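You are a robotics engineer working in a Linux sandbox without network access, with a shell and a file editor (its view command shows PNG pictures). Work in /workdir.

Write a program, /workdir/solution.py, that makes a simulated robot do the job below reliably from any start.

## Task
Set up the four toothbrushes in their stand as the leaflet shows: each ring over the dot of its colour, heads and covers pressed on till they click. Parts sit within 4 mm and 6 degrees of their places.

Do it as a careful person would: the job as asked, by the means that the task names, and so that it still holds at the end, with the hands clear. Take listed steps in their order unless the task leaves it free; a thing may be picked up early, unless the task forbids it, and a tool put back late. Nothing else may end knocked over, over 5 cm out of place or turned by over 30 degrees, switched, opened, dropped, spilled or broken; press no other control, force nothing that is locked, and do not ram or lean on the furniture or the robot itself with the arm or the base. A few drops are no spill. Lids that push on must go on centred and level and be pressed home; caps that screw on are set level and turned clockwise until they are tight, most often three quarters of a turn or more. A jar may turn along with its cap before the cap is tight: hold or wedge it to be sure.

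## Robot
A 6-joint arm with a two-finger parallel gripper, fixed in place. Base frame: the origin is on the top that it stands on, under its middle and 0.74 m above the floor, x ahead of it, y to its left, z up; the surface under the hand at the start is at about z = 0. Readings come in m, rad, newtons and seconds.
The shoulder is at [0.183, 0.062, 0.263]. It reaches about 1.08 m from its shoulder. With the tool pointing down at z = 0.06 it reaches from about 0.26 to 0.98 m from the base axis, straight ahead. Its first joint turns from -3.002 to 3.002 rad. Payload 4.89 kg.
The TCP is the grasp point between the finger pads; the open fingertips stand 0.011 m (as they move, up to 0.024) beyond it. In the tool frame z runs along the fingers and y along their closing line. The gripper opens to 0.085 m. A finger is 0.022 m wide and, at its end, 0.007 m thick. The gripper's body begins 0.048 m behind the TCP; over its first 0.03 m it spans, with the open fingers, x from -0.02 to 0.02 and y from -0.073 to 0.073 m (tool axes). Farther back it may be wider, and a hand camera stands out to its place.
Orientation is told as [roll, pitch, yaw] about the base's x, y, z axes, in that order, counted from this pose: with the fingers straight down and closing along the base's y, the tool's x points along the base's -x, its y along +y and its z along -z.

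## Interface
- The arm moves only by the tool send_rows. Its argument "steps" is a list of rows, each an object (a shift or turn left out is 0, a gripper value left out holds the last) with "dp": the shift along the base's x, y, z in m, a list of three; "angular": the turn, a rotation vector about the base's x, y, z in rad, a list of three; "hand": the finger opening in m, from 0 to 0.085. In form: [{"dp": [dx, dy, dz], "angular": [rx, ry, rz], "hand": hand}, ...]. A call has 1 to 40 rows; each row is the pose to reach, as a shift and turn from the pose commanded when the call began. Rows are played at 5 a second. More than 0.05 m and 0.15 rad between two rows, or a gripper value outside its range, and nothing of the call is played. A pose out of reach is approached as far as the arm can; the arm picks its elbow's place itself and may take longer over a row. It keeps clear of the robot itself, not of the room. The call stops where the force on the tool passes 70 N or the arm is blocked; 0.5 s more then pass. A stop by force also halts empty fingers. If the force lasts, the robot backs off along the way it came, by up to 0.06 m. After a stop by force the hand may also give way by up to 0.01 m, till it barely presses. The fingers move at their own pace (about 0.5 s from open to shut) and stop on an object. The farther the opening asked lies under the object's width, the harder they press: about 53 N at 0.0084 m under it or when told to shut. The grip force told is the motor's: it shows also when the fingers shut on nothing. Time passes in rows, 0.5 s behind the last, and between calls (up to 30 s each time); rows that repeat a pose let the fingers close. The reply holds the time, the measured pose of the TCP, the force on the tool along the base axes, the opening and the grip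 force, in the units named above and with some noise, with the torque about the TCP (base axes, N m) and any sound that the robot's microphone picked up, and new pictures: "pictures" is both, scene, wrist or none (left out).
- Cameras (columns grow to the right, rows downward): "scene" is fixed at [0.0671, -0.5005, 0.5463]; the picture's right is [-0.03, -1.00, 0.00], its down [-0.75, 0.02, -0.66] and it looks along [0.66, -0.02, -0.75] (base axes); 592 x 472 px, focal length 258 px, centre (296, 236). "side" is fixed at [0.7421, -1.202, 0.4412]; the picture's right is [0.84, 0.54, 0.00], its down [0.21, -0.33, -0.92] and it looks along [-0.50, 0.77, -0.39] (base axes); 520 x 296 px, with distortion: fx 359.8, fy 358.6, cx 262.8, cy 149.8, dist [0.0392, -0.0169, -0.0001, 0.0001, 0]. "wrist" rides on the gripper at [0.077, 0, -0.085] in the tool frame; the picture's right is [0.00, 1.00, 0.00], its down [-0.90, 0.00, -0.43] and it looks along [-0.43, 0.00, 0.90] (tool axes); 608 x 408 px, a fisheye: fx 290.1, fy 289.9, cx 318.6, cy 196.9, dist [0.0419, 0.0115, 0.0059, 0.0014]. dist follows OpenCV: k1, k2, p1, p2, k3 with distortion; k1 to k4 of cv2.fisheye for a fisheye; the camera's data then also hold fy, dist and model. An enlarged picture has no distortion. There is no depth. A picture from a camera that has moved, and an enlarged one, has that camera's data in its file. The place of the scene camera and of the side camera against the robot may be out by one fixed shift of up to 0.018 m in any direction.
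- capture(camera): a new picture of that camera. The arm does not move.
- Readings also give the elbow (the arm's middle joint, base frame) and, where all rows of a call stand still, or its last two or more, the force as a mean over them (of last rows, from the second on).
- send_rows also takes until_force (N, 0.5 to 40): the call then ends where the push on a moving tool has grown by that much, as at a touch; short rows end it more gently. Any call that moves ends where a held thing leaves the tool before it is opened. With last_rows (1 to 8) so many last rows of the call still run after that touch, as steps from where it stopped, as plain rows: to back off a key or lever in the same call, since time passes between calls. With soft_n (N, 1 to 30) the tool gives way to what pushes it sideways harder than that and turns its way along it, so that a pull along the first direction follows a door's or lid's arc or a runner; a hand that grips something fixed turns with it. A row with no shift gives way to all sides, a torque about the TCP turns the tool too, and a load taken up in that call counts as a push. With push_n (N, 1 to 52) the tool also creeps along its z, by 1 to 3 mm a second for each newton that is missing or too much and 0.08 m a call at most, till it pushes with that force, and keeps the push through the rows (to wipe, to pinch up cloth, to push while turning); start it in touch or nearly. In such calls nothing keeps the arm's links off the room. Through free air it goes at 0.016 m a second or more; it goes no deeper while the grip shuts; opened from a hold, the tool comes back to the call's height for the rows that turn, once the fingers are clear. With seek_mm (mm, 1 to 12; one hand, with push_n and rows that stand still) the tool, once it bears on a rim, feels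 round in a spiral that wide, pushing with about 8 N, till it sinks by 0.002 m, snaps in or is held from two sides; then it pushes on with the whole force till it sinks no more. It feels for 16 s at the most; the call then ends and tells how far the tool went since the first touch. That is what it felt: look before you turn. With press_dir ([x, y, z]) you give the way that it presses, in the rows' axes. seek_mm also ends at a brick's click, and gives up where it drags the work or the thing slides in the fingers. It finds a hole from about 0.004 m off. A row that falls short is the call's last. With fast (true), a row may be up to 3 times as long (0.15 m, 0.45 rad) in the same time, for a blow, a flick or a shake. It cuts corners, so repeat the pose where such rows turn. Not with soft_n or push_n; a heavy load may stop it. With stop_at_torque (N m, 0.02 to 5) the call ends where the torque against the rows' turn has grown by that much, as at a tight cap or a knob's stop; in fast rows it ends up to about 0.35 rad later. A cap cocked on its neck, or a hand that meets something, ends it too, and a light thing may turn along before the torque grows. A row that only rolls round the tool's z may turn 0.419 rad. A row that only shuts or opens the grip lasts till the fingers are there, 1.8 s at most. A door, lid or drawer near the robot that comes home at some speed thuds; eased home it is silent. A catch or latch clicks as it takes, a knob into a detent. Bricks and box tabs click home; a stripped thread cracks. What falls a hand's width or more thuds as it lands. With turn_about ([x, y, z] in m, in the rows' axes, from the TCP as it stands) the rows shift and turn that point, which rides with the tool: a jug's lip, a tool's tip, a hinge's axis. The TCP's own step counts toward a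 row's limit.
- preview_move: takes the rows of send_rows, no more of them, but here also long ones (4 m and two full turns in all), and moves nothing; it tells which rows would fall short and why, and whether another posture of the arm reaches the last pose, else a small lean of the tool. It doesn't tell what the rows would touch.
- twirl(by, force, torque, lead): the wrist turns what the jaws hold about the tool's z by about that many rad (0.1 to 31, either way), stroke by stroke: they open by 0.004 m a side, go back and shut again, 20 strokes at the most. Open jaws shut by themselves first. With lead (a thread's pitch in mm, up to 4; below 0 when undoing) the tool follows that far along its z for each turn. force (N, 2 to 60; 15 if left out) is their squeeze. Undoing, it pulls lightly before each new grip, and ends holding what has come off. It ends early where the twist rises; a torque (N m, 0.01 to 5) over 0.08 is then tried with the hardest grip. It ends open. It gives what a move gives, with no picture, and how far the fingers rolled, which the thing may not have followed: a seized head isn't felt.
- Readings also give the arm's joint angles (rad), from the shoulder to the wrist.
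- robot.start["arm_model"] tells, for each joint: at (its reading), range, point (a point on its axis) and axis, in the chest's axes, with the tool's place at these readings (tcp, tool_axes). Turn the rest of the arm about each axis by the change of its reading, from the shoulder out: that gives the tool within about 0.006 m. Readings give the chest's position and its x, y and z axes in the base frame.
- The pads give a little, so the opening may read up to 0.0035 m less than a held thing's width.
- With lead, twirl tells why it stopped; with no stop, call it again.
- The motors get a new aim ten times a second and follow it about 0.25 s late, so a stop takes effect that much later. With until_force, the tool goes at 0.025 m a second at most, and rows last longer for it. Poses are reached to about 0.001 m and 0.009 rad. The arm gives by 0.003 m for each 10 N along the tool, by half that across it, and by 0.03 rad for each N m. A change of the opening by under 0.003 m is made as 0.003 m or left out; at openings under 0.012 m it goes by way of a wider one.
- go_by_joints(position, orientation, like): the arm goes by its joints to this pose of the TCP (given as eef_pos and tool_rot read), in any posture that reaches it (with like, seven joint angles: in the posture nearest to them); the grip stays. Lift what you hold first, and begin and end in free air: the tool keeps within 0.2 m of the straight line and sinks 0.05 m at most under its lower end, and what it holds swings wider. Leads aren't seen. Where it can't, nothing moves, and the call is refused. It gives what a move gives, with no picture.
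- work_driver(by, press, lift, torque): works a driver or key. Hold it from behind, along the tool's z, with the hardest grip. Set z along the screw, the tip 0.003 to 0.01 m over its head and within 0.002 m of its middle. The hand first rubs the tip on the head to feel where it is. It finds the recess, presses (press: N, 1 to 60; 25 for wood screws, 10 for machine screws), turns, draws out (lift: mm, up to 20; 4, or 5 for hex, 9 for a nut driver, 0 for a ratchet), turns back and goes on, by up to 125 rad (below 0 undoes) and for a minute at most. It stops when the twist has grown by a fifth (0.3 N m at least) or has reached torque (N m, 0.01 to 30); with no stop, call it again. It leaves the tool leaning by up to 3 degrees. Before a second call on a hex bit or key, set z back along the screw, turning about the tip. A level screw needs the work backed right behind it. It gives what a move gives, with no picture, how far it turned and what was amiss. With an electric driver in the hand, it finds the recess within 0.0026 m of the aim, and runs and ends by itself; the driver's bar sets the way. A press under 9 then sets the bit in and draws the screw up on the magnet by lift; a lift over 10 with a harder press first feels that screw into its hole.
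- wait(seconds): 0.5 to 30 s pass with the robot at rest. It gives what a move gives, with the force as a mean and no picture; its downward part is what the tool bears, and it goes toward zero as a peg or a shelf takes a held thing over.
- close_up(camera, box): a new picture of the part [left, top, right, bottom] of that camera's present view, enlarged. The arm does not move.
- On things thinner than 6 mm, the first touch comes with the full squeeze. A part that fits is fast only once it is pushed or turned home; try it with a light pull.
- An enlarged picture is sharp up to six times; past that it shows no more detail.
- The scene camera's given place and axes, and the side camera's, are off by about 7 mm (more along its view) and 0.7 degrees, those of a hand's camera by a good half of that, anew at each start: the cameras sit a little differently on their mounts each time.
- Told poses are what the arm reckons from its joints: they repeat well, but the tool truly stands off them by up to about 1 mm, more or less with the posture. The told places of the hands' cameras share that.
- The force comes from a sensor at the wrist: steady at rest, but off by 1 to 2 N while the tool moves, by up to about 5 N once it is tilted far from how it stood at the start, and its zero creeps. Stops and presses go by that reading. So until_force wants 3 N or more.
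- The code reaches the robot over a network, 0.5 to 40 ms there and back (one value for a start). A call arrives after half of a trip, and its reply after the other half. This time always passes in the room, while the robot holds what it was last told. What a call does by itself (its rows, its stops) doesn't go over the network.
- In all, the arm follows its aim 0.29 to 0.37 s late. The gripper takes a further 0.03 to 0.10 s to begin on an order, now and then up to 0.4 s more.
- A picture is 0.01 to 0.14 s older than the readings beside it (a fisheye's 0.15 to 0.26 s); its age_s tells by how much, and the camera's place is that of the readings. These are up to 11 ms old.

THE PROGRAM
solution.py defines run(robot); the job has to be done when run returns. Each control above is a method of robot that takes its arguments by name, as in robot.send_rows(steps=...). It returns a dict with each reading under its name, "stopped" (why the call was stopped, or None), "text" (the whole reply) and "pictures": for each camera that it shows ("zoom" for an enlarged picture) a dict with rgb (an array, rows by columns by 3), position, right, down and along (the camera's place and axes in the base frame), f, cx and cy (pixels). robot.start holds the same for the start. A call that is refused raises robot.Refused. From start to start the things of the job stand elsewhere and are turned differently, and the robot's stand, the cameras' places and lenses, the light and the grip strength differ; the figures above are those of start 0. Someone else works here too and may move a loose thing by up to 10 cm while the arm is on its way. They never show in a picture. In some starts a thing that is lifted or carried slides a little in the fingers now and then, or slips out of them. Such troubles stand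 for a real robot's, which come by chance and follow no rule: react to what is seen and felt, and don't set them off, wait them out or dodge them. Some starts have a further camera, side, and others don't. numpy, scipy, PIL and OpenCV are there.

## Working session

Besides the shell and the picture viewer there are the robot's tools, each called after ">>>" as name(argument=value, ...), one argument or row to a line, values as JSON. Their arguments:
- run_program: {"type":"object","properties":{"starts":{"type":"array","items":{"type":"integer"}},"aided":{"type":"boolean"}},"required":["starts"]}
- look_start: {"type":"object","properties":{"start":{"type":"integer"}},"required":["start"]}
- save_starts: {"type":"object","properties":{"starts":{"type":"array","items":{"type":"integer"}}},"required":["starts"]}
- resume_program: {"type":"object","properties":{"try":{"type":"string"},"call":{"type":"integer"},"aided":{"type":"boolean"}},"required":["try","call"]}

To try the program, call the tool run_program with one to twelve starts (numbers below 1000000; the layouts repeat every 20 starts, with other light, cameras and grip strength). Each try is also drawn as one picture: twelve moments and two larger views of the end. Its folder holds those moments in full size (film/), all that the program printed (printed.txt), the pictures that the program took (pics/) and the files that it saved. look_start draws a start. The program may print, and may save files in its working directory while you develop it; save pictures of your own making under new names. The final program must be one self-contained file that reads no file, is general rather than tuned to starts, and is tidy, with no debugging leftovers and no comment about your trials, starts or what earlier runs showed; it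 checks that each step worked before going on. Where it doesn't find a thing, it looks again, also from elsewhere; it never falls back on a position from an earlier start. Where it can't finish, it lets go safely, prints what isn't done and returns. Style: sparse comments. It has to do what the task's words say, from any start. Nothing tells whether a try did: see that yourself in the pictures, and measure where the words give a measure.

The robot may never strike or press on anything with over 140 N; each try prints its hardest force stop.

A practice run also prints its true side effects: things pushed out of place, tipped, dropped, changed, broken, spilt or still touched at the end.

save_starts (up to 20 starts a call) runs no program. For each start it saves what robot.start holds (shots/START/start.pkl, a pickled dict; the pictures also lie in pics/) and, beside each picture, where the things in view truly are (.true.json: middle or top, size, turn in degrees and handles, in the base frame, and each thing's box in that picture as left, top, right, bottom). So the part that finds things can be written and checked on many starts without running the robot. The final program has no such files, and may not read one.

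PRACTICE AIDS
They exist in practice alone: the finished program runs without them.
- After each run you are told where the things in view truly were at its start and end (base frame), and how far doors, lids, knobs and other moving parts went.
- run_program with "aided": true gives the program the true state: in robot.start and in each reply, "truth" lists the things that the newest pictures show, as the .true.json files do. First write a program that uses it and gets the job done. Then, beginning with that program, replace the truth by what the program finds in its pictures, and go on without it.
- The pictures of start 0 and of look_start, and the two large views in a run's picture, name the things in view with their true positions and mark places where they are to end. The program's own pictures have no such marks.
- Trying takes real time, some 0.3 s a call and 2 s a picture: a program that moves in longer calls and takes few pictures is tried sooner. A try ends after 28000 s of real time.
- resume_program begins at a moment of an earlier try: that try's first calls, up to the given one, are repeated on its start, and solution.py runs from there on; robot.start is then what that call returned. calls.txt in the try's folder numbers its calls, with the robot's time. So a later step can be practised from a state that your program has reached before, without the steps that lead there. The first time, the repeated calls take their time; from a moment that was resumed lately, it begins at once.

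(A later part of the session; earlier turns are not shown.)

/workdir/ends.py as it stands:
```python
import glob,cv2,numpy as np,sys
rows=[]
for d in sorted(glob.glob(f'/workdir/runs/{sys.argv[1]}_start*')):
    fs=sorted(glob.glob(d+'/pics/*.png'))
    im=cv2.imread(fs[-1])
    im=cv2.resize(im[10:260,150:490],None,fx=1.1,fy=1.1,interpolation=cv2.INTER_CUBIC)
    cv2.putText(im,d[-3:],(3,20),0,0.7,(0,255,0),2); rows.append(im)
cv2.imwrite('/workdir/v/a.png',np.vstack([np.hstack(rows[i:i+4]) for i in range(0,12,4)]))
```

```bash
cd /workdir && md5sum solution.py solution_v9_plain.py && wc -l solution.py src/* && grep -c capture runs/067_start*/calls.txt && python3 ends.py 067 && ls runs/067_start435 && ls runs/067_start435/pics | wc -l
```

```text
0c552608f380ae46eafdabf9d58545f1  solution.py
0c552608f380ae46eafdabf9d58545f1  solution_v9_plain.py
  1982 solution.py
    15 src/a_head.py
    87 src/b_geom.py
   120 src/c_shapes.py
   236 src/d_view.py
    57 src/e_room.py
   171 src/f_arm.py
   170 src/g_find.py
  1126 src/h_job.py
  3964 total
runs/067_start435/calls.txt:4
runs/067_start500/calls.txt:7
runs/067_start501/calls.txt:4
runs/067_start502/calls.txt:4
runs/067_start503/calls.txt:4
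runs/067_start504/calls.txt:7
runs/067_start505/calls.txt:4
runs/067_start506/calls.txt:4
runs/067_start507/calls.txt:7
runs/067_start508/calls.txt:4
runs/067_start509/calls.txt:4
runs/067_start510/calls.txt:4
calls.txt
film
film.png
pics
printed.txt
solution.py
448
```

```bash
cd /workdir && cat src/h_job.py
```

```text
# ---------------------------------------------------------------- what is known of the table

@dataclass(frozen=True)
class Kind:
    """How a part is held, put on and told in a picture. Lengths are in m."""
    width: float
    opening: float
    squeeze: float
    low: float  # the pads may bear from this height over its foot
    high: float  # to this one
    seat: float  # where its foot ends, over the handle's foot
    gate: float  # where its foot passes the way in
    slack: float  # it goes freely till it is this far over its seat
    tiers: tuple  # radius and top of each part of its hull
    good_fit: float  # shares of its outline that lie on edges
    least_fit: float
    lying_fit: float
    faced: bool = False
    clicks: bool = False
    bias: float = 0.0
    sway: float = 0.003

    @property
    def hand(self):
        """Points on the open hand, and on the fingertips once they have closed on the part."""
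        closed = hand_points(self.width + 2 * MM)
        return np.vstack([hand_points(self.opening), closed[closed[:, 2] > 0.015]])


KINDS = {
    'handle': Kind(width=0.0267, opening=0.037, squeeze=0.018, low=0.086, high=0.112, seat=0.0, gate=0.028,
                   slack=-0.004, tiers=((0.0136, 0.113), (0.0102, 0.118), (0.0055, 0.147)),
                   good_fit=0.52, least_fit=0.34, lying_fit=0.46, faced=True),
    'ring': Kind(width=0.0184, opening=0.028, squeeze=0.012, low=0.0012, high=0.009, seat=0.118, gate=0.127,
                 slack=-0.004, tiers=((0.0094, 0.009),), good_fit=0.58, least_fit=0.5, lying_fit=0.2),
    'head': Kind(width=0.013, opening=0.024, squeeze=0.0, low=0.008, high=0.023, seat=0.127, gate=0.147,
                 slack=0.014, tiers=((0.009, 0.066),), good_fit=0.56, least_fit=0.4, lying_fit=0.36,
                 faced=True, clicks=True, sway=0.015),
    'cover': Kind(width=0.0255, opening=0.040, squeeze=0.017, low=0.052, high=0.084, seat=0.112, gate=0.193,
                  slack=0.009, tiers=((0.013, 0.086),), good_fit=0.4, least_fit=0.26, lying_fit=0.3,
                  clicks=True, bias=0.0015),
}
STEPS = list(KINDS)


class Part:
    """`pose` is where the part was last seen, `place` the hole that it stands in or over."""

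    def __init__(self, name, pose, colour=None):
        self.name, self.pose, self.colour = name, pose, colour
        self.kind, self.shape = KINDS[name], SHAPES[name]
        self.place, self.fast, self.lost, self.face_unseen = None, False, False, name == 'handle'
        self.tries, self.searches, self.bumps, self.margin = 12, 0, [], 0.5 * MM

    @property
    def lying(self):
        return self.pose.tilt > 45 * DEG

    @property
    def middle(self):
        return self.pose.at(self.shape.length / 2)

    @property
    def way_out(self):
        """The shift that takes the fingers from their grip to clear above the part."""
        return max(0.04, self.shape.length - self.kind.low + 0.014) * (Z if self.lying else self.pose.R[:, 2])

    def faced(self, pose, view):
        """The pose, for a handle turned to where the view shows its button."""
        turned = see_button(pose, view) if self.name == 'handle' else None
        self.face_unseen &= turned is None
        return turned or pose

    def shyness(self, tool):
        """What speaks against a grip near those in which the hand met something."""
        return sum(30 * np.exp(-(apart(tool, bump) / 0.025) ** 2) for bump in self.bumps)

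    def lose(self):
        self.lost, self.face_unseen = True, self.name == 'handle'

    def blocks(self):
        if not self.lying:
            return [post(self.pose.at(top / 2), radius + top / 2 * self.pose.tilt, self.pose.p[2] + top)
                    for radius, top in self.kind.tiers]
        top = max(self.pose.p[2], self.pose.at(self.shape.length)[2]) + self.shape.radius
        return [Block(upright(self.middle, self.pose.heading), (self.shape.length / 2, self.shape.radius), MM, top)]

    def box(self, pose=None, margin=0.0):
        r, length = self.shape.radius + margin, self.shape.length
        return (pose or self.pose)(list(itertools.product((-r, r), (-r, r), (-margin / 2, length + margin / 2))))


class Table:
    """The things on the table. The robot's hand and what it holds are the Job's business."""

    def __init__(self):
        self.stand, self.dots = None, None
        self.trays, self.fixtures, self.parts = [], [], []
        self.held = None

    def resting(self, but=None):
        return [part for part in self.parts if not part.lost and part is not self.held and part is not but]

    @property
    def centre(self):
        return (self.trays[0].p + self.trays[1].p) / 2

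    def member(self, name, place):
        return next((part for part in self.parts if part.name == name and part.place == place), None)

    def is_on(self, name, place):
        part = self.member(name, place)
        return bool(part) and not part.lost and part is not self.held and part.fast == part.kind.clicks

    def is_ready(self, name, place):
        return all(self.is_on(earlier, place) for earlier in STEPS[:STEPS.index(name)])

    def home(self, part, place):
        return self.stand @ upright(HOLES[place] + Z * part.kind.seat)

    def is_over(self, part, place):
        return np.linalg.norm((part.pose.p - self.home(part, place).p)[:2]) < 0.02

    def bodies(self, but=None):
        """The parts' hulls. A lost part may still be on its brush."""
        return [block for part in self.parts if part is not self.held and part is not but
                and (part.place is not None or not part.lost) for block in part.blocks()]

    def is_taken(self, part, pose):
        """Whether another part is known to be where the pose would put this one."""
        return clearance(pose.at(part.shape.length / 2)[None], self.bodies(part)) < 0

    def floors(self):
        stand = [Block(self.stand, STAND_HALF, 0.01, STAND.length)] if self.stand else []
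        return stand + [Block(tray, TRAY_HALF, 0.014, TRAY_FLOOR) for tray in self.trays]

    def floor(self, points):
        return np.max([block.top * (block.beside(points) < 0) for block in self.floors()], 0)

    def blocks(self, but=None):
        found = self.floors() + self.fixtures + self.bodies(but)
        found += [Block(tray, TRAY_HALF, 0.014, TRAY_RIM, TRAY_WALL) for tray in self.trays]
        if self.trays:
            found += [post(self.trays[0](slot), 0.017, CUP_TOP) for slot in BACK_ROW]
            found += [post(self.trays[1](slot), 0.003, 0.02) for slot in FRONT_ROW]
        return found

    def fence(self, trays, otherwise):
        """Until their contents are known, trays count as tall. The leaflet stands behind them."""
        places = np.array([tray.p for tray in trays] or [otherwise])
        back = places[:, 0].min() - TRAY_HALF[0] - 0.13
        self.fixtures = [Block(upright((back - 0.3, places[:, 1].mean(), 0)), (0.3, 0.7), 0.01, 0.295)]
        self.fixtures += [Block(tray, TRAY_HALF + 0.02, 0.01, 0.155) for tray in trays]

    def furnish(self, handles, heads):
        """Notes the two trays, the parts in their slots, and the tub at the end of the row."""
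        self.trays = [handles, heads]
        self.fence(self.trays, handles.p)
        outward = np.sign(handles.inverse()(heads.p)[1]) * -Y
        self.fixtures[1:] = [Block(handles @ upright(outward * 0.29 - X * 0.1), (0.16, 0.13), 0.01, 0.1)]
        self.parts = [Part(name, tray @ upright(slot)) for name, tray, row in
                      (('handle', handles, BACK_ROW), ('head', heads, FRONT_ROW), ('cover', heads, BACK_ROW))
                      for slot in row]
        for colour in self.dots:
            self.parts.append(Part('ring', handles @ upright(0.06 * X), colour))
            self.parts[-1].lose()

    def move(self, poses):
        """The stand and the trays are now at these poses; what stood in them has gone along."""
        for part in self.resting():
            for block, pose in zip(self.floors(), poses):
                if block.beside(part.pose.p) < 0:
                    part.pose = pose @ block.place.inverse() @ part.pose
                    break
        self.stand, *self.trays = poses

    def walls(self, part):
        """What stands up from the floor near the part."""
        return [block for block in self.blocks(part)
                if block.beside(part.middle) < 0.3 and block.top > self.floor(part.middle) + MM]

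    def low_room(self, tools, part, hand):
        """The clearance of the hand at each of the tool poses, close over the floor by the part."""
        walls = self.walls(part)
        points, body = np.array([tool(hand) for tool in tools]), hand[:, 2] < -0.04
        above = points[..., 2] - self.floor(points)
        room = np.minimum(clearance(points[:, ~body], walls), clearance(points[:, body], walls) - 0.008)
        return np.where((above.min(1) < MM) | (above[:, body].min(1) < 0.01), -0.02, room)

    def room(self, tools, part, pose):
        """The clearance of the open hand at each of the tool poses, taken round the standing part at that pose."""
        near = [block for block in self.blocks(part) if block.top > pose.p[2] + part.kind.low - MM
                and block.beside(pose.p) < 0.2
                and (block.beside(pose.p) > 0 or block.top > pose.at(part.kind.high)[2])]
        hand = part.kind.hand
        return clearance(np.array([tool(hand) for tool in tools]), near)

    def free_spots(self, near):
        """Bare places on the top, along the row of trays, the best first."""
        a, b = (tray.p for tray in self.trays)
        spots = combine(a + (b - a) * np.linspace(-0.1, 1.1, 19)[:, None], np.arange(-0.06, 0.19, 0.03)[:, None] * X)
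        room = np.min([block.beside(spots) for block in self.blocks()], 0)
        order = np.argsort(0.05 * np.linalg.norm(spots - near, axis=1) - np.minimum(room, 0.08))
        return spots[order][room[order] > 0.03]


# ---------------------------------------------------------------- moving about and looking

class Scout(Table):
    def __init__(self, robot):
        super().__init__()
        self.robot, self.arm, self.in_hand, self.wary = robot, Arm(robot), None, False

    def hull(self):
        hand = hand_points(self.arm.opening)
        return np.vstack([hand, body_points(self.held.shape, self.in_hand)]) if self.held else hand

    def others(self, but=None):
        """What may hide a thing from the camera."""
        held = [(self.held.shape, self.arm.tool @ self.in_hand)] if self.held else []
        return held + [(part.shape, part.pose) for part in self.resting(but)]

    def route(self, goal, joints):
        """Poses from here to over the goal, clear of all that is known, turning where the arm has room."""
        arm = self.arm
        start, end = tool_angles(arm.tool.R), tool_angles(goal.R)
        swing = joints[0] - joints[5] - arm.joints[0] + arm.joints[5]
        end[0] = start[0] + swing + wrap(end[0] - start[0] - swing)
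        sweep = np.abs(end - start).sum()
        hub = (arm.tool.p + goal.p) / 2
        if sweep > 0.4:
            out = (hub - arm.pivots[0]) * (1, 1, 0)
            hub = hub - out + unit(out) * np.clip(np.linalg.norm(out), 0.42, 0.7)
        line = np.vstack([np.linspace(arm.tool.p, hub, 50, endpoint=False), np.linspace(hub, goal.p, 51)])
        radius = np.linalg.norm((line[1:] - arm.pivots[0])[:, :2], axis=1)
        turns = np.clip(np.minimum(radius - 0.36, 0.76 - radius), 1e-3, 0.04)
        turns /= turns.sum()
        effort = np.maximum(np.linalg.norm(np.diff(line, axis=0), axis=1) / 0.04, turns * sweep / 0.135) + 1e-6
        table = np.c_[line, start + np.r_[0, np.cumsum(turns)][:, None] * (end - start)]
        rows = interp1d(np.r_[0, np.cumsum(effort)], table.T, fill_value='extrapolate')(
            np.linspace(0, effort.sum(), int(effort.sum()) + 2)).T
        poses, hull = [Pose(row[:3], tool_axes(*row[3:])) for row in rows], self.hull()
        blocks = self.blocks()
        if any(part.lost and part.name != 'ring' for part in self.parts):
            blocks.append(post(arm.pivots[0], 0.65 if self.held else 2, TALLEST))
        rise = rise_needed(np.array([pose(hull) for pose in poses]), blocks, 0.018)
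        heights = rows[:, 2] + np.maximum(rise + (0.02 if self.held else 0.011), 0)
        needed = np.pad(np.where(rise > -0.03, heights, 0), 2, 'edge')
        heights = np.maximum(heights, np.lib.stride_tricks.sliding_window_view(needed, 5).max(1))
        heights = np.minimum(np.maximum.accumulate(heights), np.maximum.accumulate(heights[::-1])[::-1])
        poses = [Pose([*pose.p[:2], z], pose.R) for pose, z in zip(poses, heights)]
        return poses[:1] * (2 if heights[0] > arm.tool.p[2] + 0.002 else 0) + poses[1:] + poses[-1:]

    def travel(self, goal):
        """Once something has gone wrong, the hand feels its way down."""
        arm, joints = self.arm, self.arm.solve(goal)
        if apart(goal, arm.tool) < 0.006 and arm.follow([goal], hold=0):
            return
        for attempt in range(0 if joints is None else 4):
            if attempt == 3 and self.stand:
                arm.unwind(self.stand.p)
            elif attempt >= 2:
                self.sidestep(goal)
            route = self.route(goal, joints)
            if self.wary and route[-1].p[2] > goal.p[2] + 0.008:
                there = arm.follow(route, step=0.045, hold=0) and arm.follow([goal], step=0.01, hold=1, until_force=8)
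            else:
                there = arm.follow(route + [goal], step=0.045, hold=1)
            if there:
                return
            if arm.stopped:
                raise Trouble('the hand met something on its way')
        arm.misses.append(goal)
        raise Trouble('the arm could not get there')

    def sidestep(self, goal):
        """Where the arm stops short of the robot's own body: a little outwards, then round the base."""
        arm = self.arm
        out = unit((arm.tool.p - arm.pivots[0]) * (1, 1, 0))
        side = np.cross(Z, out) * np.sign(np.cross(out, goal.p - arm.tool.p)[2])
        poses = [arm.tool.shifted(0.02 * out + way * side) for way in (0, 0.04, 0.08, 0.12)]
        rise = rise_needed(np.vstack([pose(self.hull()) for pose in poses]), self.blocks(), 0.018) + 0.011
        arm.follow([pose.shifted(Z * max(rise, 0)) for pose in poses], hold=0)

    def go_up(self):
        """Straight up, over anything that may stand where it is not known to."""
        rise = TALLEST + 0.01 - self.arm.tool(self.hull())[:, 2].min()
        if rise > 0:
            self.arm.follow([self.arm.tool.shifted(Z * rise)], hold=0)

    def look_at(self, point, distance, yaw, lean=15 * DEG):
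        """Points the wrist camera at the place, from as near that direction as the arm allows."""
        if not self.held:
            self.arm.opening = 0.085
        choices = itertools.product(np.arange(-6, 6) * np.pi / 6, (0, -0.4, 0.3, -0.7), (0, 0.05, 0.12))
        hull, blocks = self.hull(), self.blocks()
        for off, tip, back in sorted(choices, key=lambda c: abs(c[0]) + 3 * abs(c[1]) + 20 * c[2]):
< truncated lines 300-815 >
...)
        else:
            self.drag(part)

    def parking(self, spot, yaw, stands):
        """The tool's pose that has the held part standing or lying on the spot."""
        part, fingers = self.held, self.in_hand.R[2]
        rest = Pose() if stands else laid(part.shape).spun(-np.arctan2(fingers[1], fingers[0]))
        tool = upright(spot, yaw) @ rest @ self.in_hand.inverse()
        return tool.shifted(Z * max(0.0, MM - tool(hand_points(part.kind.width))[:, 2].min()))

    def can_stand_up(self, part, pose):
        part.pose = pose
        with suppress(HemmedIn):
            return self.plan_rescue(part)[1]

    def park(self, stands=True):
        """Puts the held part on a bare spot and lets go of it."""
        arm, part = self.arm, self.held
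        self.go_up()
        hull = np.vstack([hand_points(part.kind.opening), body_points(part.shape, self.in_hand)])
        blocks = self.blocks()
        yaws = sorted(np.arange(12) * np.pi / 6, key=lambda a: apart(self.parking(X, a, stands), Pose(X, arm.tool.R)))
        for spot, yaw in itertools.product(self.free_spots(arm.tool.p), yaws):
            tool = self.parking(spot, yaw, stands)
            if (clearance(tool(hull), blocks) > 0.015 and self.links_clear(tool)
                    and (stands or self.can_stand_up(part, tool @ self.in_hand))):
                break
        else:
            raise Trouble('there is no room to put it down')
        self.travel(tool.shifted(0.2 * Z))
        arm.follow([tool.shifted(0.03 * Z)])
        if stands:
            self.see_held(arm.picture(part.box(arm.tool @ self.in_hand)))
            tool = self.parking(spot, (arm.tool @ self.in_hand).yaw, stands)
        arm.follow([tool.shifted(0.012 * Z)])
        arm.follow([tool.shifted(-0.004 * Z)], step=0.002, until_force=3)
        part.place = None
        self.release()
        self.go_up()

    # putting a part on

    def best_turn(self, part, goal):
        """How far the goal must turn for the hand's sake; a round part goes on with the camera in front."""
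        spins = np.arange(-18, 18) * 10 * DEG
        tools = [goal.spun(a) @ self.in_hand.inverse() for a in spins]
        room = self.room(tools, part, goal)
        if part.kind.faced:
            costs = np.abs(spins) + 10 * (room < 2 * MM)
        else:
            facing = np.cos([tool_angles(tool.R)[0] - self.stand.yaw for tool in tools])
            costs = (np.maximum(0.012 - room, 0) / 0.003) ** 2 + facing
        for i in np.argsort(costs):
            if self.arm.reaches(tools[i].shifted(Z * (part.kind.gate - part.kind.seat + 0.03)), tools[i]):
                return spins[i]
        raise Trouble('its place is out of reach')

    def see_target(self, part, place, view):
        """Where the part's way in truly is, as a shift from where it should be."""
        if part.name == 'handle':
            pose, share = fit_level(STAND, self.stand, view, 0.006, 1.5 * DEG, self.others())
            if share < 0.4:
                raise Trouble('the stand is not where it was')
            return (pose(HOLES[place]) - self.stand(HOLES[place])) * (1, 1, 0)
        below = self.member('head' if part.name == 'cover' else 'handle', place)
        others, start = self.others(below), self.home(below, place)
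        start = upright([*below.pose.p[:2], start.p[2]], below.pose.yaw)
        pose, _ = search(below.shape, [start], lattice(4 * MM, 0.5 * MM), [view], 0.4 * MM, others)
        spread = (0.002, 0.002, 1e-4, below.kind.sway, below.kind.sway, 0.05)
        pose, share = refine(below.shape, pose, [view], spread, others=others)
        if share < below.kind.least_fit:
            raise Trouble('the brush is not where it was')
        return (pose.at(part.kind.gate - below.kind.seat) - self.stand(HOLES[place])) * (1, 1, 0)

    def carry(self, part, place):
        """Brings the part over its place and measures both. Returns the pose that it is to take."""
        arm, kind, home = self.arm, part.kind, self.home(part, place)
        goal = home.spun(self.best_turn(part, home))
        for higher in (0, 0.006, 0.012, 0.003):
            self.travel(goal.shifted(Z * (kind.gate - kind.seat + 0.028 + higher)) @ self.in_hand.inverse())
            if arm.width < kind.width - 0.004:
                raise Dropped('it slipped out of the fingers')
            below = self.stand(DOTS[place]) if part.name == 'handle' else part.box(goal.shifted(-0.015 * Z))
            view = arm.picture(np.vstack([part.box(arm.tool @ self.in_hand), below]))
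            moved = self.see_held(view)
            off = self.see_target(part, place, view)
            if moved is not None and moved < 0.003:
                return goal.shifted(off)
            if kind.faced:
                goal = home.spun(self.best_turn(part, home))
        raise Trouble('it does not sit firmly in the fingers')

    def height(self, goal):
        return (self.arm.tool @ self.in_hand).p[2] - goal.p[2]

    def enter(self, part, goal):
        """Lowers the part through its way in; tells whether it went. A cover keeps off the bristles at first."""
        arm, kind = self.arm, part.kind
        bias = self.stand.R[:, 0] * kind.bias
        above = goal.shifted(bias + Z * (kind.gate - kind.seat + 2 * MM)) @ self.in_hand.inverse()
        arm.follow([above], step=0.02, hold=1)
        arm.settle(above, self.in_hand.p)
        free = arm.force[2]
        arm.shift(-6 * MM * Z)
        if arm.force[2] - free < 3:
            inside = arm.tool.shifted(Z * (kind.slack - self.height(goal)) - bias)
            arm.follow([inside], step=0.003, hold=1, until_force=5)
            if self.height(goal) < max(kind.slack, -0.002) + 0.0045:
                return True
        arm.follow([above], step=0.02, hold=0)
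        return False

    def put(self, part, place):
        """Where the part meets an edge, the robot looks again and feels round for the way in."""
        circle = np.array([(np.cos(a), np.sin(a), 0) for a in np.arange(6) * np.pi / 3]) * MM
        part.place = None
        self.arm.follow([self.arm.tool.shifted(part.way_out)], step=0.015, hold=1)
        for offsets in ([0], [0, *circle], [0, *2 * circle]):
            goal = self.carry(part, place)
            if any(self.enter(part, goal.shifted(off)) for off in offsets):
                part.place = place
                return
        raise Trouble('it would not go in')

    def twist(self, angle):
        """Turns the held part about its axis, as far towards that angle as the hand can follow; tells how far."""
        part, held = self.held, self.arm.tool @ self.in_hand
        tools = [held.spun(a) @ self.in_hand.inverse() for a in np.linspace(0, angle, int(abs(angle) / 0.1) + 2)[1:]]
        rooms = self.room(tools, part, held)
        free = [room > MM and self.arm.solve(tool) is not None for tool, room in zip(tools, rooms)]
        tools = tools[:(free + [False]).index(False)]
        if tools:
            self.arm.follow(tools, hold=1)
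        return wrap((self.arm.tool @ self.in_hand).yaw - held.yaw)

    def face(self, part):
        """Turns the part on its place to face the front; tells whether it does."""
        for _ in range(3):
            self.see_held(self.arm.picture(part.box(self.arm.tool @ self.in_hand)))
            held = self.arm.tool @ self.in_hand
            if np.linalg.norm((held.p - self.home(part, part.place).p)[:2]) > 0.005:
                part.place = None
                raise Trouble('it missed its place')
            angle = wrap(self.stand.yaw - held.yaw)
            if abs(angle) > DEG:
                self.twist(angle)
            if abs(angle) < 3 * DEG:
                return True
        return False

    def press(self, part):
        arm, home = self.arm, self.home(part, part.place)
        free, clicks = arm.force[2], arm.clicks
        while arm.force[2] - free < (10 if arm.clicks > clicks else 52) and self.height(home) > -0.007:
            arm.shift(-4 * MM * Z)
        part.fast = arm.clicks > clicks
        arm.send([Pose([*arm.aim.p[:2], arm.tool.p[2]], arm.aim.R)] * 2)

    def tamp(self, ring, place):
        """Pushes a ring that hangs askew on its handle down onto its seat."""
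        arm, home = self.arm, self.member('handle', place).pose @ upright(Z * ring.kind.seat)
        arm.opening = 0.0145
        self.in_hand = Pose(Z * (ring.shape.length + finger_tip(arm.opening)), DOWN).inverse()
        tool = home.spun(self.best_turn(ring, home)) @ self.in_hand.inverse()
        self.travel(tool.shifted(0.04 * Z))
        arm.follow([tool], step=0.002, hold=0, until_force=6)
        ring.lose()

    # checking

    def misturns(self, place):
        """How far the handle, and the head once it is fast, face away from the front."""
        parts = [self.member(name, place) for name in ('handle', 'head')]
        return [wrap(part.pose.yaw - self.stand.yaw) for part in parts if part and part.fast == part.kind.clicks]

    def check_handle(self, place, side=None):
        """Measures the handle anew; a head that is fast has turned with it."""
        handle, head = self.member('handle', place), self.member('head', place)
        before, handle.face_unseen = handle.pose.yaw, True
        seen = self.locate(handle, side)
        self.find_face(handle)
        if head and head.fast:
            head.pose = head.pose.spun(handle.pose.yaw - before)
        for part in self.parts:
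            if not seen and handle.face_unseen and part.place == place:
                part.lose()

    def sits_right(self, part):
        """Whether the part is home; the topmost part of a brush also answers for the way it faces."""
        if part.place is None or not self.is_on(part.name, part.place):
            return False
        turns = self.misturns(part.place)
        straight = abs(np.mean(turns)) < 2.5 * DEG and np.abs(turns).max() < 5.5 * DEG
        later = STEPS[STEPS.index(part.name) + 1:]
        covered = any(self.is_on(name, part.place) and KINDS[name].clicks for name in later)
        home = np.linalg.norm(part.pose.p - self.home(part, part.place).p) < 3.5 * MM
        return covered or home and (straight or part.name == 'ring')

    # the whole

    def choose(self, name, place):
        """The part that is on that brush already, else a fallen one, else the nearest."""
        colour = list(self.dots)[place]
        free = [part for part in self.parts
                if part.name == name and part.place is None and part.colour in (None, colour) and part.tries > 0]
        return self.member(name, place) or min(free, default=None, key=lambda part: (
            not (part.lost or part.lying), np.linalg.norm(part.pose.p - self.stand.p)))

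    def fit_on(self, part, place):
        if part.name == 'ring' and self.is_over(part, place) and not self.member('head', place):
            self.tamp(part, place)
        if part.lost:
            self.search_for(part, place)
            if part.place is not None and (part.name == 'ring' or self.sits_right(part)):
                return
        elif part.lying:
            self.confirm(part)
        if part.lying:
            self.stand_up(part)
        self.pick(part, self.home(part, place))
        if part.fast:
            turned = self.twist(-np.mean(self.misturns(place)))
            for other in (self.member('handle', place), self.member('head', place)):
                other.pose = other.pose.spun(turned)
        else:
            if part.place is None:
                self.put(part, place)
            if (not part.kind.faced or self.face(part)) and part.kind.clicks:
                self.press(part)
        self.release()
        if part.name != 'handle':
            self.check_handle(place)
        self.confirm(part)

    def recover(self, part, place, trouble):
        """Leaves the hand empty and high, and looks what has changed."""
        self.wary = True
        if self.held and isinstance(trouble, Dropped):
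            fallen, self.held = self.held, None
            fallen.pose = self.arm.tool @ self.in_hand
            fallen.lose()
            self.arm.grip(fallen.kind.opening)
        elif self.held and self.held.place is not None:
            self.release()
        elif isinstance(trouble, HemmedIn) and (part.lying or part.name == 'ring'):
            self.make_room(part)
        self.go_up()
        self.review()
        if self.held:
            self.park()
        if part.name != 'handle' and self.is_on('handle', place):
            self.check_handle(place, self.stand.yaw + np.pi)

    def install(self, part, place):
        """Works on one part of one brush till it sits right or its tries are used up."""
        trouble = None
        while trouble or part.tries > 0 and self.is_ready(part.name, place) and not self.sits_right(part):
            try:
                if trouble:
                    self.recover(part, place, trouble)
                    trouble = None
                else:
                    part.tries -= 1
                    self.fit_on(part, place)
            except Trouble as error:
                part.tries -= 5 if isinstance(error, Missing) else bool(trouble)
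                trouble = self.faults[part.name, place] = error
                if part.tries < -8:
                    raise

    def build(self, place, names):
        for name in names:
            if part := self.choose(name, place):
                self.install(part, place)

    def work(self):
        """Each step of the leaflet is done on all four brushes, after a check of the steps before it."""
        self.survey()
        far_first = np.argsort(-np.linalg.norm(self.stand(HOLES) - self.trays[0].p, axis=1))
        for step, place in itertools.product(range(len(STEPS)), far_first):
            self.build(place, STEPS[:step + 1])
        for place in range(4):
            if self.is_on('handle', place):
                self.check_handle(place, self.stand.yaw + np.pi)
            self.build(place, STEPS)
        self.overview(self.stand.at(0.15))

    def give_up(self):
        """Sets down what the hand still holds, and lifts the hand."""
        with suppress(Trouble):
            if self.held:
                self.arm.follow([self.arm.tool.shifted(-self.arm.tool.p[2] * Z)], step=0.005, until_force=4)
                self.release()
        self.go_up()

    def report(self):
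        for (place, colour), name in itertools.product(enumerate(self.dots or ()), STEPS):
            part = self.member(name, place)
            if not (part and self.sits_right(part)):
                otherwise = 'it does not sit right' if part else 'it was not put on'
                print(f'The {name} of the {colour} brush is not done: {self.faults.get((name, place), otherwise)}.')


def run(robot):
    job = Job(robot)
    try:
        job.work()
    except Exception as trouble:
        print(f'The job is not finished: {trouble}.')
        job.give_up()
    job.report()
```

```bash
cd /workdir && sed -n 298,570p src/h_job.py
```

```text
        hull, blocks = self.hull(), self.blocks()
        for off, tip, back in sorted(choices, key=lambda c: abs(c[0]) + 3 * abs(c[1]) + 20 * c[2]):
            axes = tool_axes(yaw + off, lean + tip)
            eye = Pose((0, 0, 0), axes) @ self.arm.eye_in_tool
            goal = Pose(point - (distance + back) * eye.R @ unit(np.array([0, -0.15, 1])) - eye.p, axes)
            if clearance(goal(hull), blocks) > 0.015 and self.arm.reaches(goal):
                return self.travel(goal)
        raise Trouble('the arm could not look there')

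    def overview(self, point, yaw=0.0, enlarged=None):
        """A picture from over the place or, where the arm cannot get there, from where it is."""
        with suppress(Trouble):
            self.look_at(point, 0.32, yaw)
        return self.arm.picture(enlarged)

    def fixed_views(self):
        return [View(self.robot.capture(camera=name)['pictures'][name])
                for name in ('scene', 'side') if name in self.robot.start['pictures']]

    def sighted(self, shape, views=None):
        """Rough places of the stand or the trays in these pictures, else in the start's; the likeliest first."""
        start, places = self.robot.start, []
        views = views or [View(picture) for picture in start['pictures'].values()]
        found = [slab for view in views for slab in find_slabs(view, shape, 3, np.array(start['eef_pos']))]
        for merit, pose in sorted(found, key=lambda slab: -slab[0]):
            new = all(np.linalg.norm(pose.p - other.p) > 0.15 for other in places)
            if new and merit > 0.4 and self.arm.within_reach(pose.p):
                places.append(pose)
        return places

    def guesses(self, shape):
        """Rough places of the stand or the trays: first from the start's pictures, then from new ones."""
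        yield from self.sighted(shape)[:2]
        yield from self.sighted(shape, self.fixed_views() + [self.arm.picture()])

    def survey(self):
        for tries_left in (2, 1, 0):
            self.fence(self.sighted(TRAY)[:2], self.robot.start['eef_pos'])
            try:
                self.find_stand()
                self.calibrate()
                self.furnish(*self.find_trays())
                return self.find_rings()
            except Trouble:
                self.go_up()
                if not tries_left:
                    raise

    def find_stand(self):
        for guess in self.guesses(STAND):
            view = self.overview(guess.at(STAND.length), self.arm.easy_yaw(guess.p))
            starts = [guess] + [pose for _, pose in find_slabs(view, STAND, 1, guess.p)]
            pose, share = best_fit(fit_dots(start, view, 0.024, 6 * DEG) for start in starts)
            pose, dots = read_dots(pose, view)
            if share > 0.45 and dots:
                self.stand, self.dots = upright(pose.p * (1, 1, 0), pose.yaw), dots
                return
        raise Trouble('the stand was not found')

    def calibrate(self):
        """Looks at the stand's dots from several sides to learn how the wrist camera really sits."""
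        arm, sightings = self.arm, []
        middle = arm.easy_yaw(self.stand.p)
        for off, lean, distance in ((0, 0, 0.2), (100, 5, 0.24), (50, 40, 0.26), (-50, -15, 0.29), (-110, 20, 0.26)):
            self.look_at(self.stand.at(STAND.length), distance, middle + off * DEG, lean * DEG)
            view = arm.picture(self.stand(DOTS.reshape(-1, 3) * (1.5, 1.25, 1)))
            pose, share = fit_dots(self.stand, view, 0.02, 3 * DEG)
            if share < 0.5:
                raise Trouble('the stand did not stay in place')
            sightings.append((view, view.project(pose(DOTS.reshape(-1, 3)))))
            arm.mount, self.stand = calibrate(sightings, self.stand)

    def fit_slab(self, shape, guess, view):
        """The stand or a tray at or near the guess, or None."""
        starts = [pose.spun(np.pi * (np.cos(pose.yaw - guess.yaw) < 0)).shifted(Z * guess.p[2])
                  for _, pose in find_slabs(view, shape, 2, guess.p) if np.linalg.norm(pose.p - guess.p) < 0.14]
        pose, share = best_fit(fit_level(shape, start, view, 0.02, 4.5 * DEG) for start in [guess] + starts)
        return pose if share > 0.25 else None

    def find_trays(self):
        found = {}
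        for guess in self.guesses(TRAY):
            if any(np.linalg.norm(guess.p - tray.p) < 0.12 for tray in found.values()):
                continue
            tray = self.fit_slab(TRAY, guess, self.overview(guess.p))
            if not tray:
                continue
            view = self.arm.picture(tray(np.vstack(TRAY.lines)))
            tray, _ = fit_level(TRAY, tray, view, 0.003, 1.2 * DEG, step=0.5 * MM)
            name, tray = read_tray(tray, view)
            found[name] = tray
            if len(found) == 2:
                return found['handle'], found['head']
        raise Trouble('the two trays were not found')

    def find_leaflet(self):
        """Draws the fence back to the leaflet itself, since what rolls may end at its foot."""
        pose = upright(self.centre - 0.22 * X)
        view = self.overview(pose.at(0.1))
        for reach, swing, step in ((0.14, 24 * DEG, 4 * MM), (0.008, 3 * DEG, MM)):
            pose, share = fit_level(LEAFLET, pose, view, reach, swing, step=step)
        if share > 0.5:
            self.fixtures[:1] = [Block(pose @ upright(-0.45 * X), (0.3, 0.7), 0.01, 0.295),
                                 Block(pose @ BOARD @ upright(-0.07 * X), (0.07, 0.212), MM, 0.275)]

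    def review(self):
        """Looks whether the stand, a tray or a loose ring has been moved."""
        poses = []
        for shape, old in zip((STAND, TRAY, TRAY), (self.stand, *self.trays)):
            new = self.fit_slab(shape, old, self.overview(old.at(shape.length)))
            poses.append(new if new and apart(new, old) > 0.004 else old)
        self.move(poses)
        self.find_rings()

    def find_rings(self):
        """Finds the rings that lie flat on or near the handles' tray.
        One that seems to be where a close look has missed it stays lost."""
        middle = self.trays[0](0.06 * X)
        rings = [part for part in self.parts if part.name == 'ring' and part.place is None and part is not self.held
                 and not part.lying and np.linalg.norm((part.pose.p - middle)[:2]) < 0.16]
        missed = [ring for ring in rings if ring.lost]
        for ring in rings:
            ring.lost = True
        views = self.loose_things(middle, 0.16) if rings else []
        for ring in rings:
            for pose in self.candidates(ring, views, middle, lying=False)[:1]:
                ring.pose, ring.lost = pose, ring in missed and np.linalg.norm(pose.p - ring.pose.p) < 0.008

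    def is_open(self, point):
        """Whether the point is on the open top round the trays."""
        ahead, aside, _ = point - self.centre
        fenced = clearance(point[None], self.fixtures) < 0
        return abs(ahead) < 0.4 and abs(aside) < 0.7 and self.arm.within_reach(point) and not fenced

    def loose_things(self, middle, reach, bearing=0.0):
        """Views of the place from two sides, in which the fingers and what is accounted for do not count."""
        views, aside = [], turn(Z * bearing) @ Y
        for side in sorted((1, -1), key=lambda side: side * aside @ (middle - self.arm.tool.p)):
            view = self.overview(middle + side * 0.07 * aside, enlarged=middle + lattice(reach, reach))
            hand = hand_points(view.opening)
            fingers = hand[(hand[:, 2] > -0.06) & (hand[:, 0] < 0.03)]
            for finger in (1, -1):
                view.overlook(view.tool(fingers[finger * fingers[:, 1] > 0.03]))
            for part in self.resting():
                view.overlook(body_points(part.shape, part.pose))
            for dot in self.stand(np.vstack([DOTS, SIDE_DOTS]).reshape(-1, 3)):
                view.overlook(dot + lattice(3 * MM, 3 * MM, np.eye(3)))
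            for tray, (outer, inner) in itertools.product(self.trays, zip(TRAY.lines[:4], TRAY.lines[4:])):
                view.overlook(tray(np.vstack([outer, inner])))
                view.overlook(tray(outer * (1, 1, 0)))
                view.overlook(tray(inner * (1, 1, TRAY_FLOOR / TRAY_RIM)))
            views.append(view)
        return views

    def candidates(self, part, views, middle, lying):
        """Poses in which the pictures may show the part, standing or lying, the likeliest first."""
        shape = STEM if part.name == 'head' else TUBE if part.name == 'cover' and lying else part.shape
        if part.name == 'ring':
            spots = [blob for view in views for blob in ring_blobs(view, middle, 0.2, self.dots[part.colour])]
            reach, step = 0.012, MM
        else:
            spots, reach, step = middle + lattice(0.1, 0.05), 0.025, (2 if lying else 1) * MM
        poses = [upright((0, 0, 0), yaw) @ laid(shape) for yaw in np.arange(72) * 5 * DEG] if lying else [Pose()]
        found = []
        for spot in np.reshape(spots, (-1, 3)) * (1, 1, 0):
            shifts = lattice(reach, step)
            shifts[:, 2] = self.floor(spot + shifts)
            found.append(search(shape, [pose.shifted(spot) for pose in poses], shifts, views, 0.6 * step))
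        spread = (0.01, 0.01, 0.003, 0.1, 0.1, 0.1) if lying else (0.01, 0.01, 1e-4, 0.003, 0.003, 1e-4)
        fits = [refine(shape, pose, views, spread) for pose, _ in found if self.is_open(pose.at(shape.length / 2))]
        return [pose for pose, share in sorted(fits, key=lambda fit: -fit[1])
                if share > 0.2 and not self.is_taken(part, pose)]

    def search_for(self, part, place):
        """Looks for a lost part: on the brush, where it was, and then farther and farther round.
        The nearest spot is seen from four sides, and each further search takes other sides."""
        last = part.pose
        self.go_up()
        if self.is_over(part, place):
            if self.examine(part, self.home(part, place), place):
                return
        elif self.examine(part, last if part.lying else upright([*last.p[:2], self.floor(last.p)], last.yaw)):
            return
        self.find_leaflet()
        spots = [spot for spot in last.p * (1, 1, 0) + lattice(0.8, 0.2)
                 if any(map(self.is_open, spot + lattice(0.07, 0.07)))]
        spots.sort(key=lambda spot: np.linalg.norm(spot - last.p))
        for i, spot in enumerate(spots[:1] + spots):
            views = self.loose_things(spot, 0.14, (part.searches + 2 * (i == 1)) * np.pi / 4)
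            for lying in (False, True):
                if any(self.examine(part, pose) for pose in self.candidates(part, views, spot, lying)[:2]):
                    return
        part.pose, part.place, part.fast = last, None, False
        part.searches += 1
        raise Missing('it was not found')

    def examine(self, part, pose, place=None):
        """Looks from two sides whether the lost part is at that pose."""
        part.pose, part.place, part.lost = pose, place, False
        with suppress(Trouble):
            seen = self.locate_lying(part) if part.lying else self.locate_twice(part)
            if seen and (place is not None or not self.is_taken(part, part.pose)):
                part.fast = part.fast and place is not None
                self.find_face(part)
                return True
        part.lose()
        self.go_up()
        return False

    def has_colour(self, part, pose, view):
        return part.colour is None or ring_colour(pose, view, self.dots, self.others(part)) == part.colour

    def locate(self, part, yaw=None):
        """Looks closely at a standing part, from here or from that side; corrects its pose if it is there."""
        if yaw is not None:
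            try:
                self.look_at(part.middle, 0.22, yaw, -10 * DEG)
            except Trouble:
                return False
        view = self.arm.picture(part.box(margin=0.008))
        others, start, fits = self.others(part), upright(part.pose.p, part.pose.yaw), []
        shifts, sway = lattice(8 * MM, 0.7 * MM), part.kind.sway
        spread = [0.01, 0.01, 1e-4, sway, sway, 0.3 if part.kind.faced else 1e-4]
        if part.place is None:
            start.p[2] = self.floor(start.p)
        elif part.name != 'handle':
            start.p[:2] = self.member('handle', part.place).pose.p[:2]
            shifts = combine(lattice(1.4 * MM, 0.7 * MM), lattice(9 * MM, MM, [Z]))
            spread[:3] = 0.0005, 0.0005, 0.01
        trials = [([start], shifts, spread, 1.0)]
        if part.name == 'head':
            trials.append(([start.spun(a) for a in np.arange(-180, 180, 8) * DEG], shifts, spread, 1.0))
        if part.place is None:
            leans = lattice(8, 1) * (4 if part.name == 'ring' else 1.5) * DEG
            poses = [start.swung(start.p, lean).shifted(Z * part.shape.radius * np.linalg.norm(lean)) for lean in leans]
            trials.append((poses, lattice(4 * MM, 0.7 * MM), [*spread[:3], 0.03, 0.03, spread[5]], 0.8))
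        for poses, shifts, spread, trust in trials:
            pose, _ = search(part.shape, poses, shifts, [view], 0.5 * MM, others)
            prior = Pose([*start.p[:2], pose.p[2]], pose.R)
            pose, share = best_fit(refine(part.shape, spun, [view], spread, prior, others=others)
                                   for spun in likely_spins(part.shape, pose, [view], 16 * DEG))
            fits.append((pose, share * trust))
            if share > part.kind.good_fit:
                break
        pose, share = best_fit(fits)
        if share < part.kind.least_fit or not self.has_colour(part, pose, view):
            return False
        pose = part.faced(pose, view)
        part.pose = pose if pose.tilt > 2 * DEG else upright(pose.p, pose.yaw)
        return True

    def locate_twice(self, part):
        """Whether looks from two sides agree on a standing part."""
        seen = []
        for yaw, needed in ((0.5, 0), (-1.2, 1), (2.4, 2)):
            if self.locate(part, yaw):
                seen.append(part.middle)
            if len(seen) == 2 or len(seen) < needed:
                break
        return len(seen) == 2 and np.linalg.norm(seen[0] - seen[1]) < 0.004

    def locate_lying(self, part):
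        views = []
        for side in (1, -1):
            self.look_at(part.middle, 0.24, part.pose.heading + side * 1.0, -10 * DEG)
            views.append(self.arm.picture(part.box(margin=0.02)))
        pose, share = fit_lying(part.shape, part.pose, views, self.others(part))
        if share < part.kind.lying_fit or not self.has_colour(part, pose, views[0]):
            return False
        middle = pose.at(part.shape.length / 2)
        sunk = self.floor(middle) + part.shape.radius - max(pose.p[2], middle[2])
        part.pose = pose.shifted(Z * np.clip(sunk, 0, 2 * MM))
        return True
```

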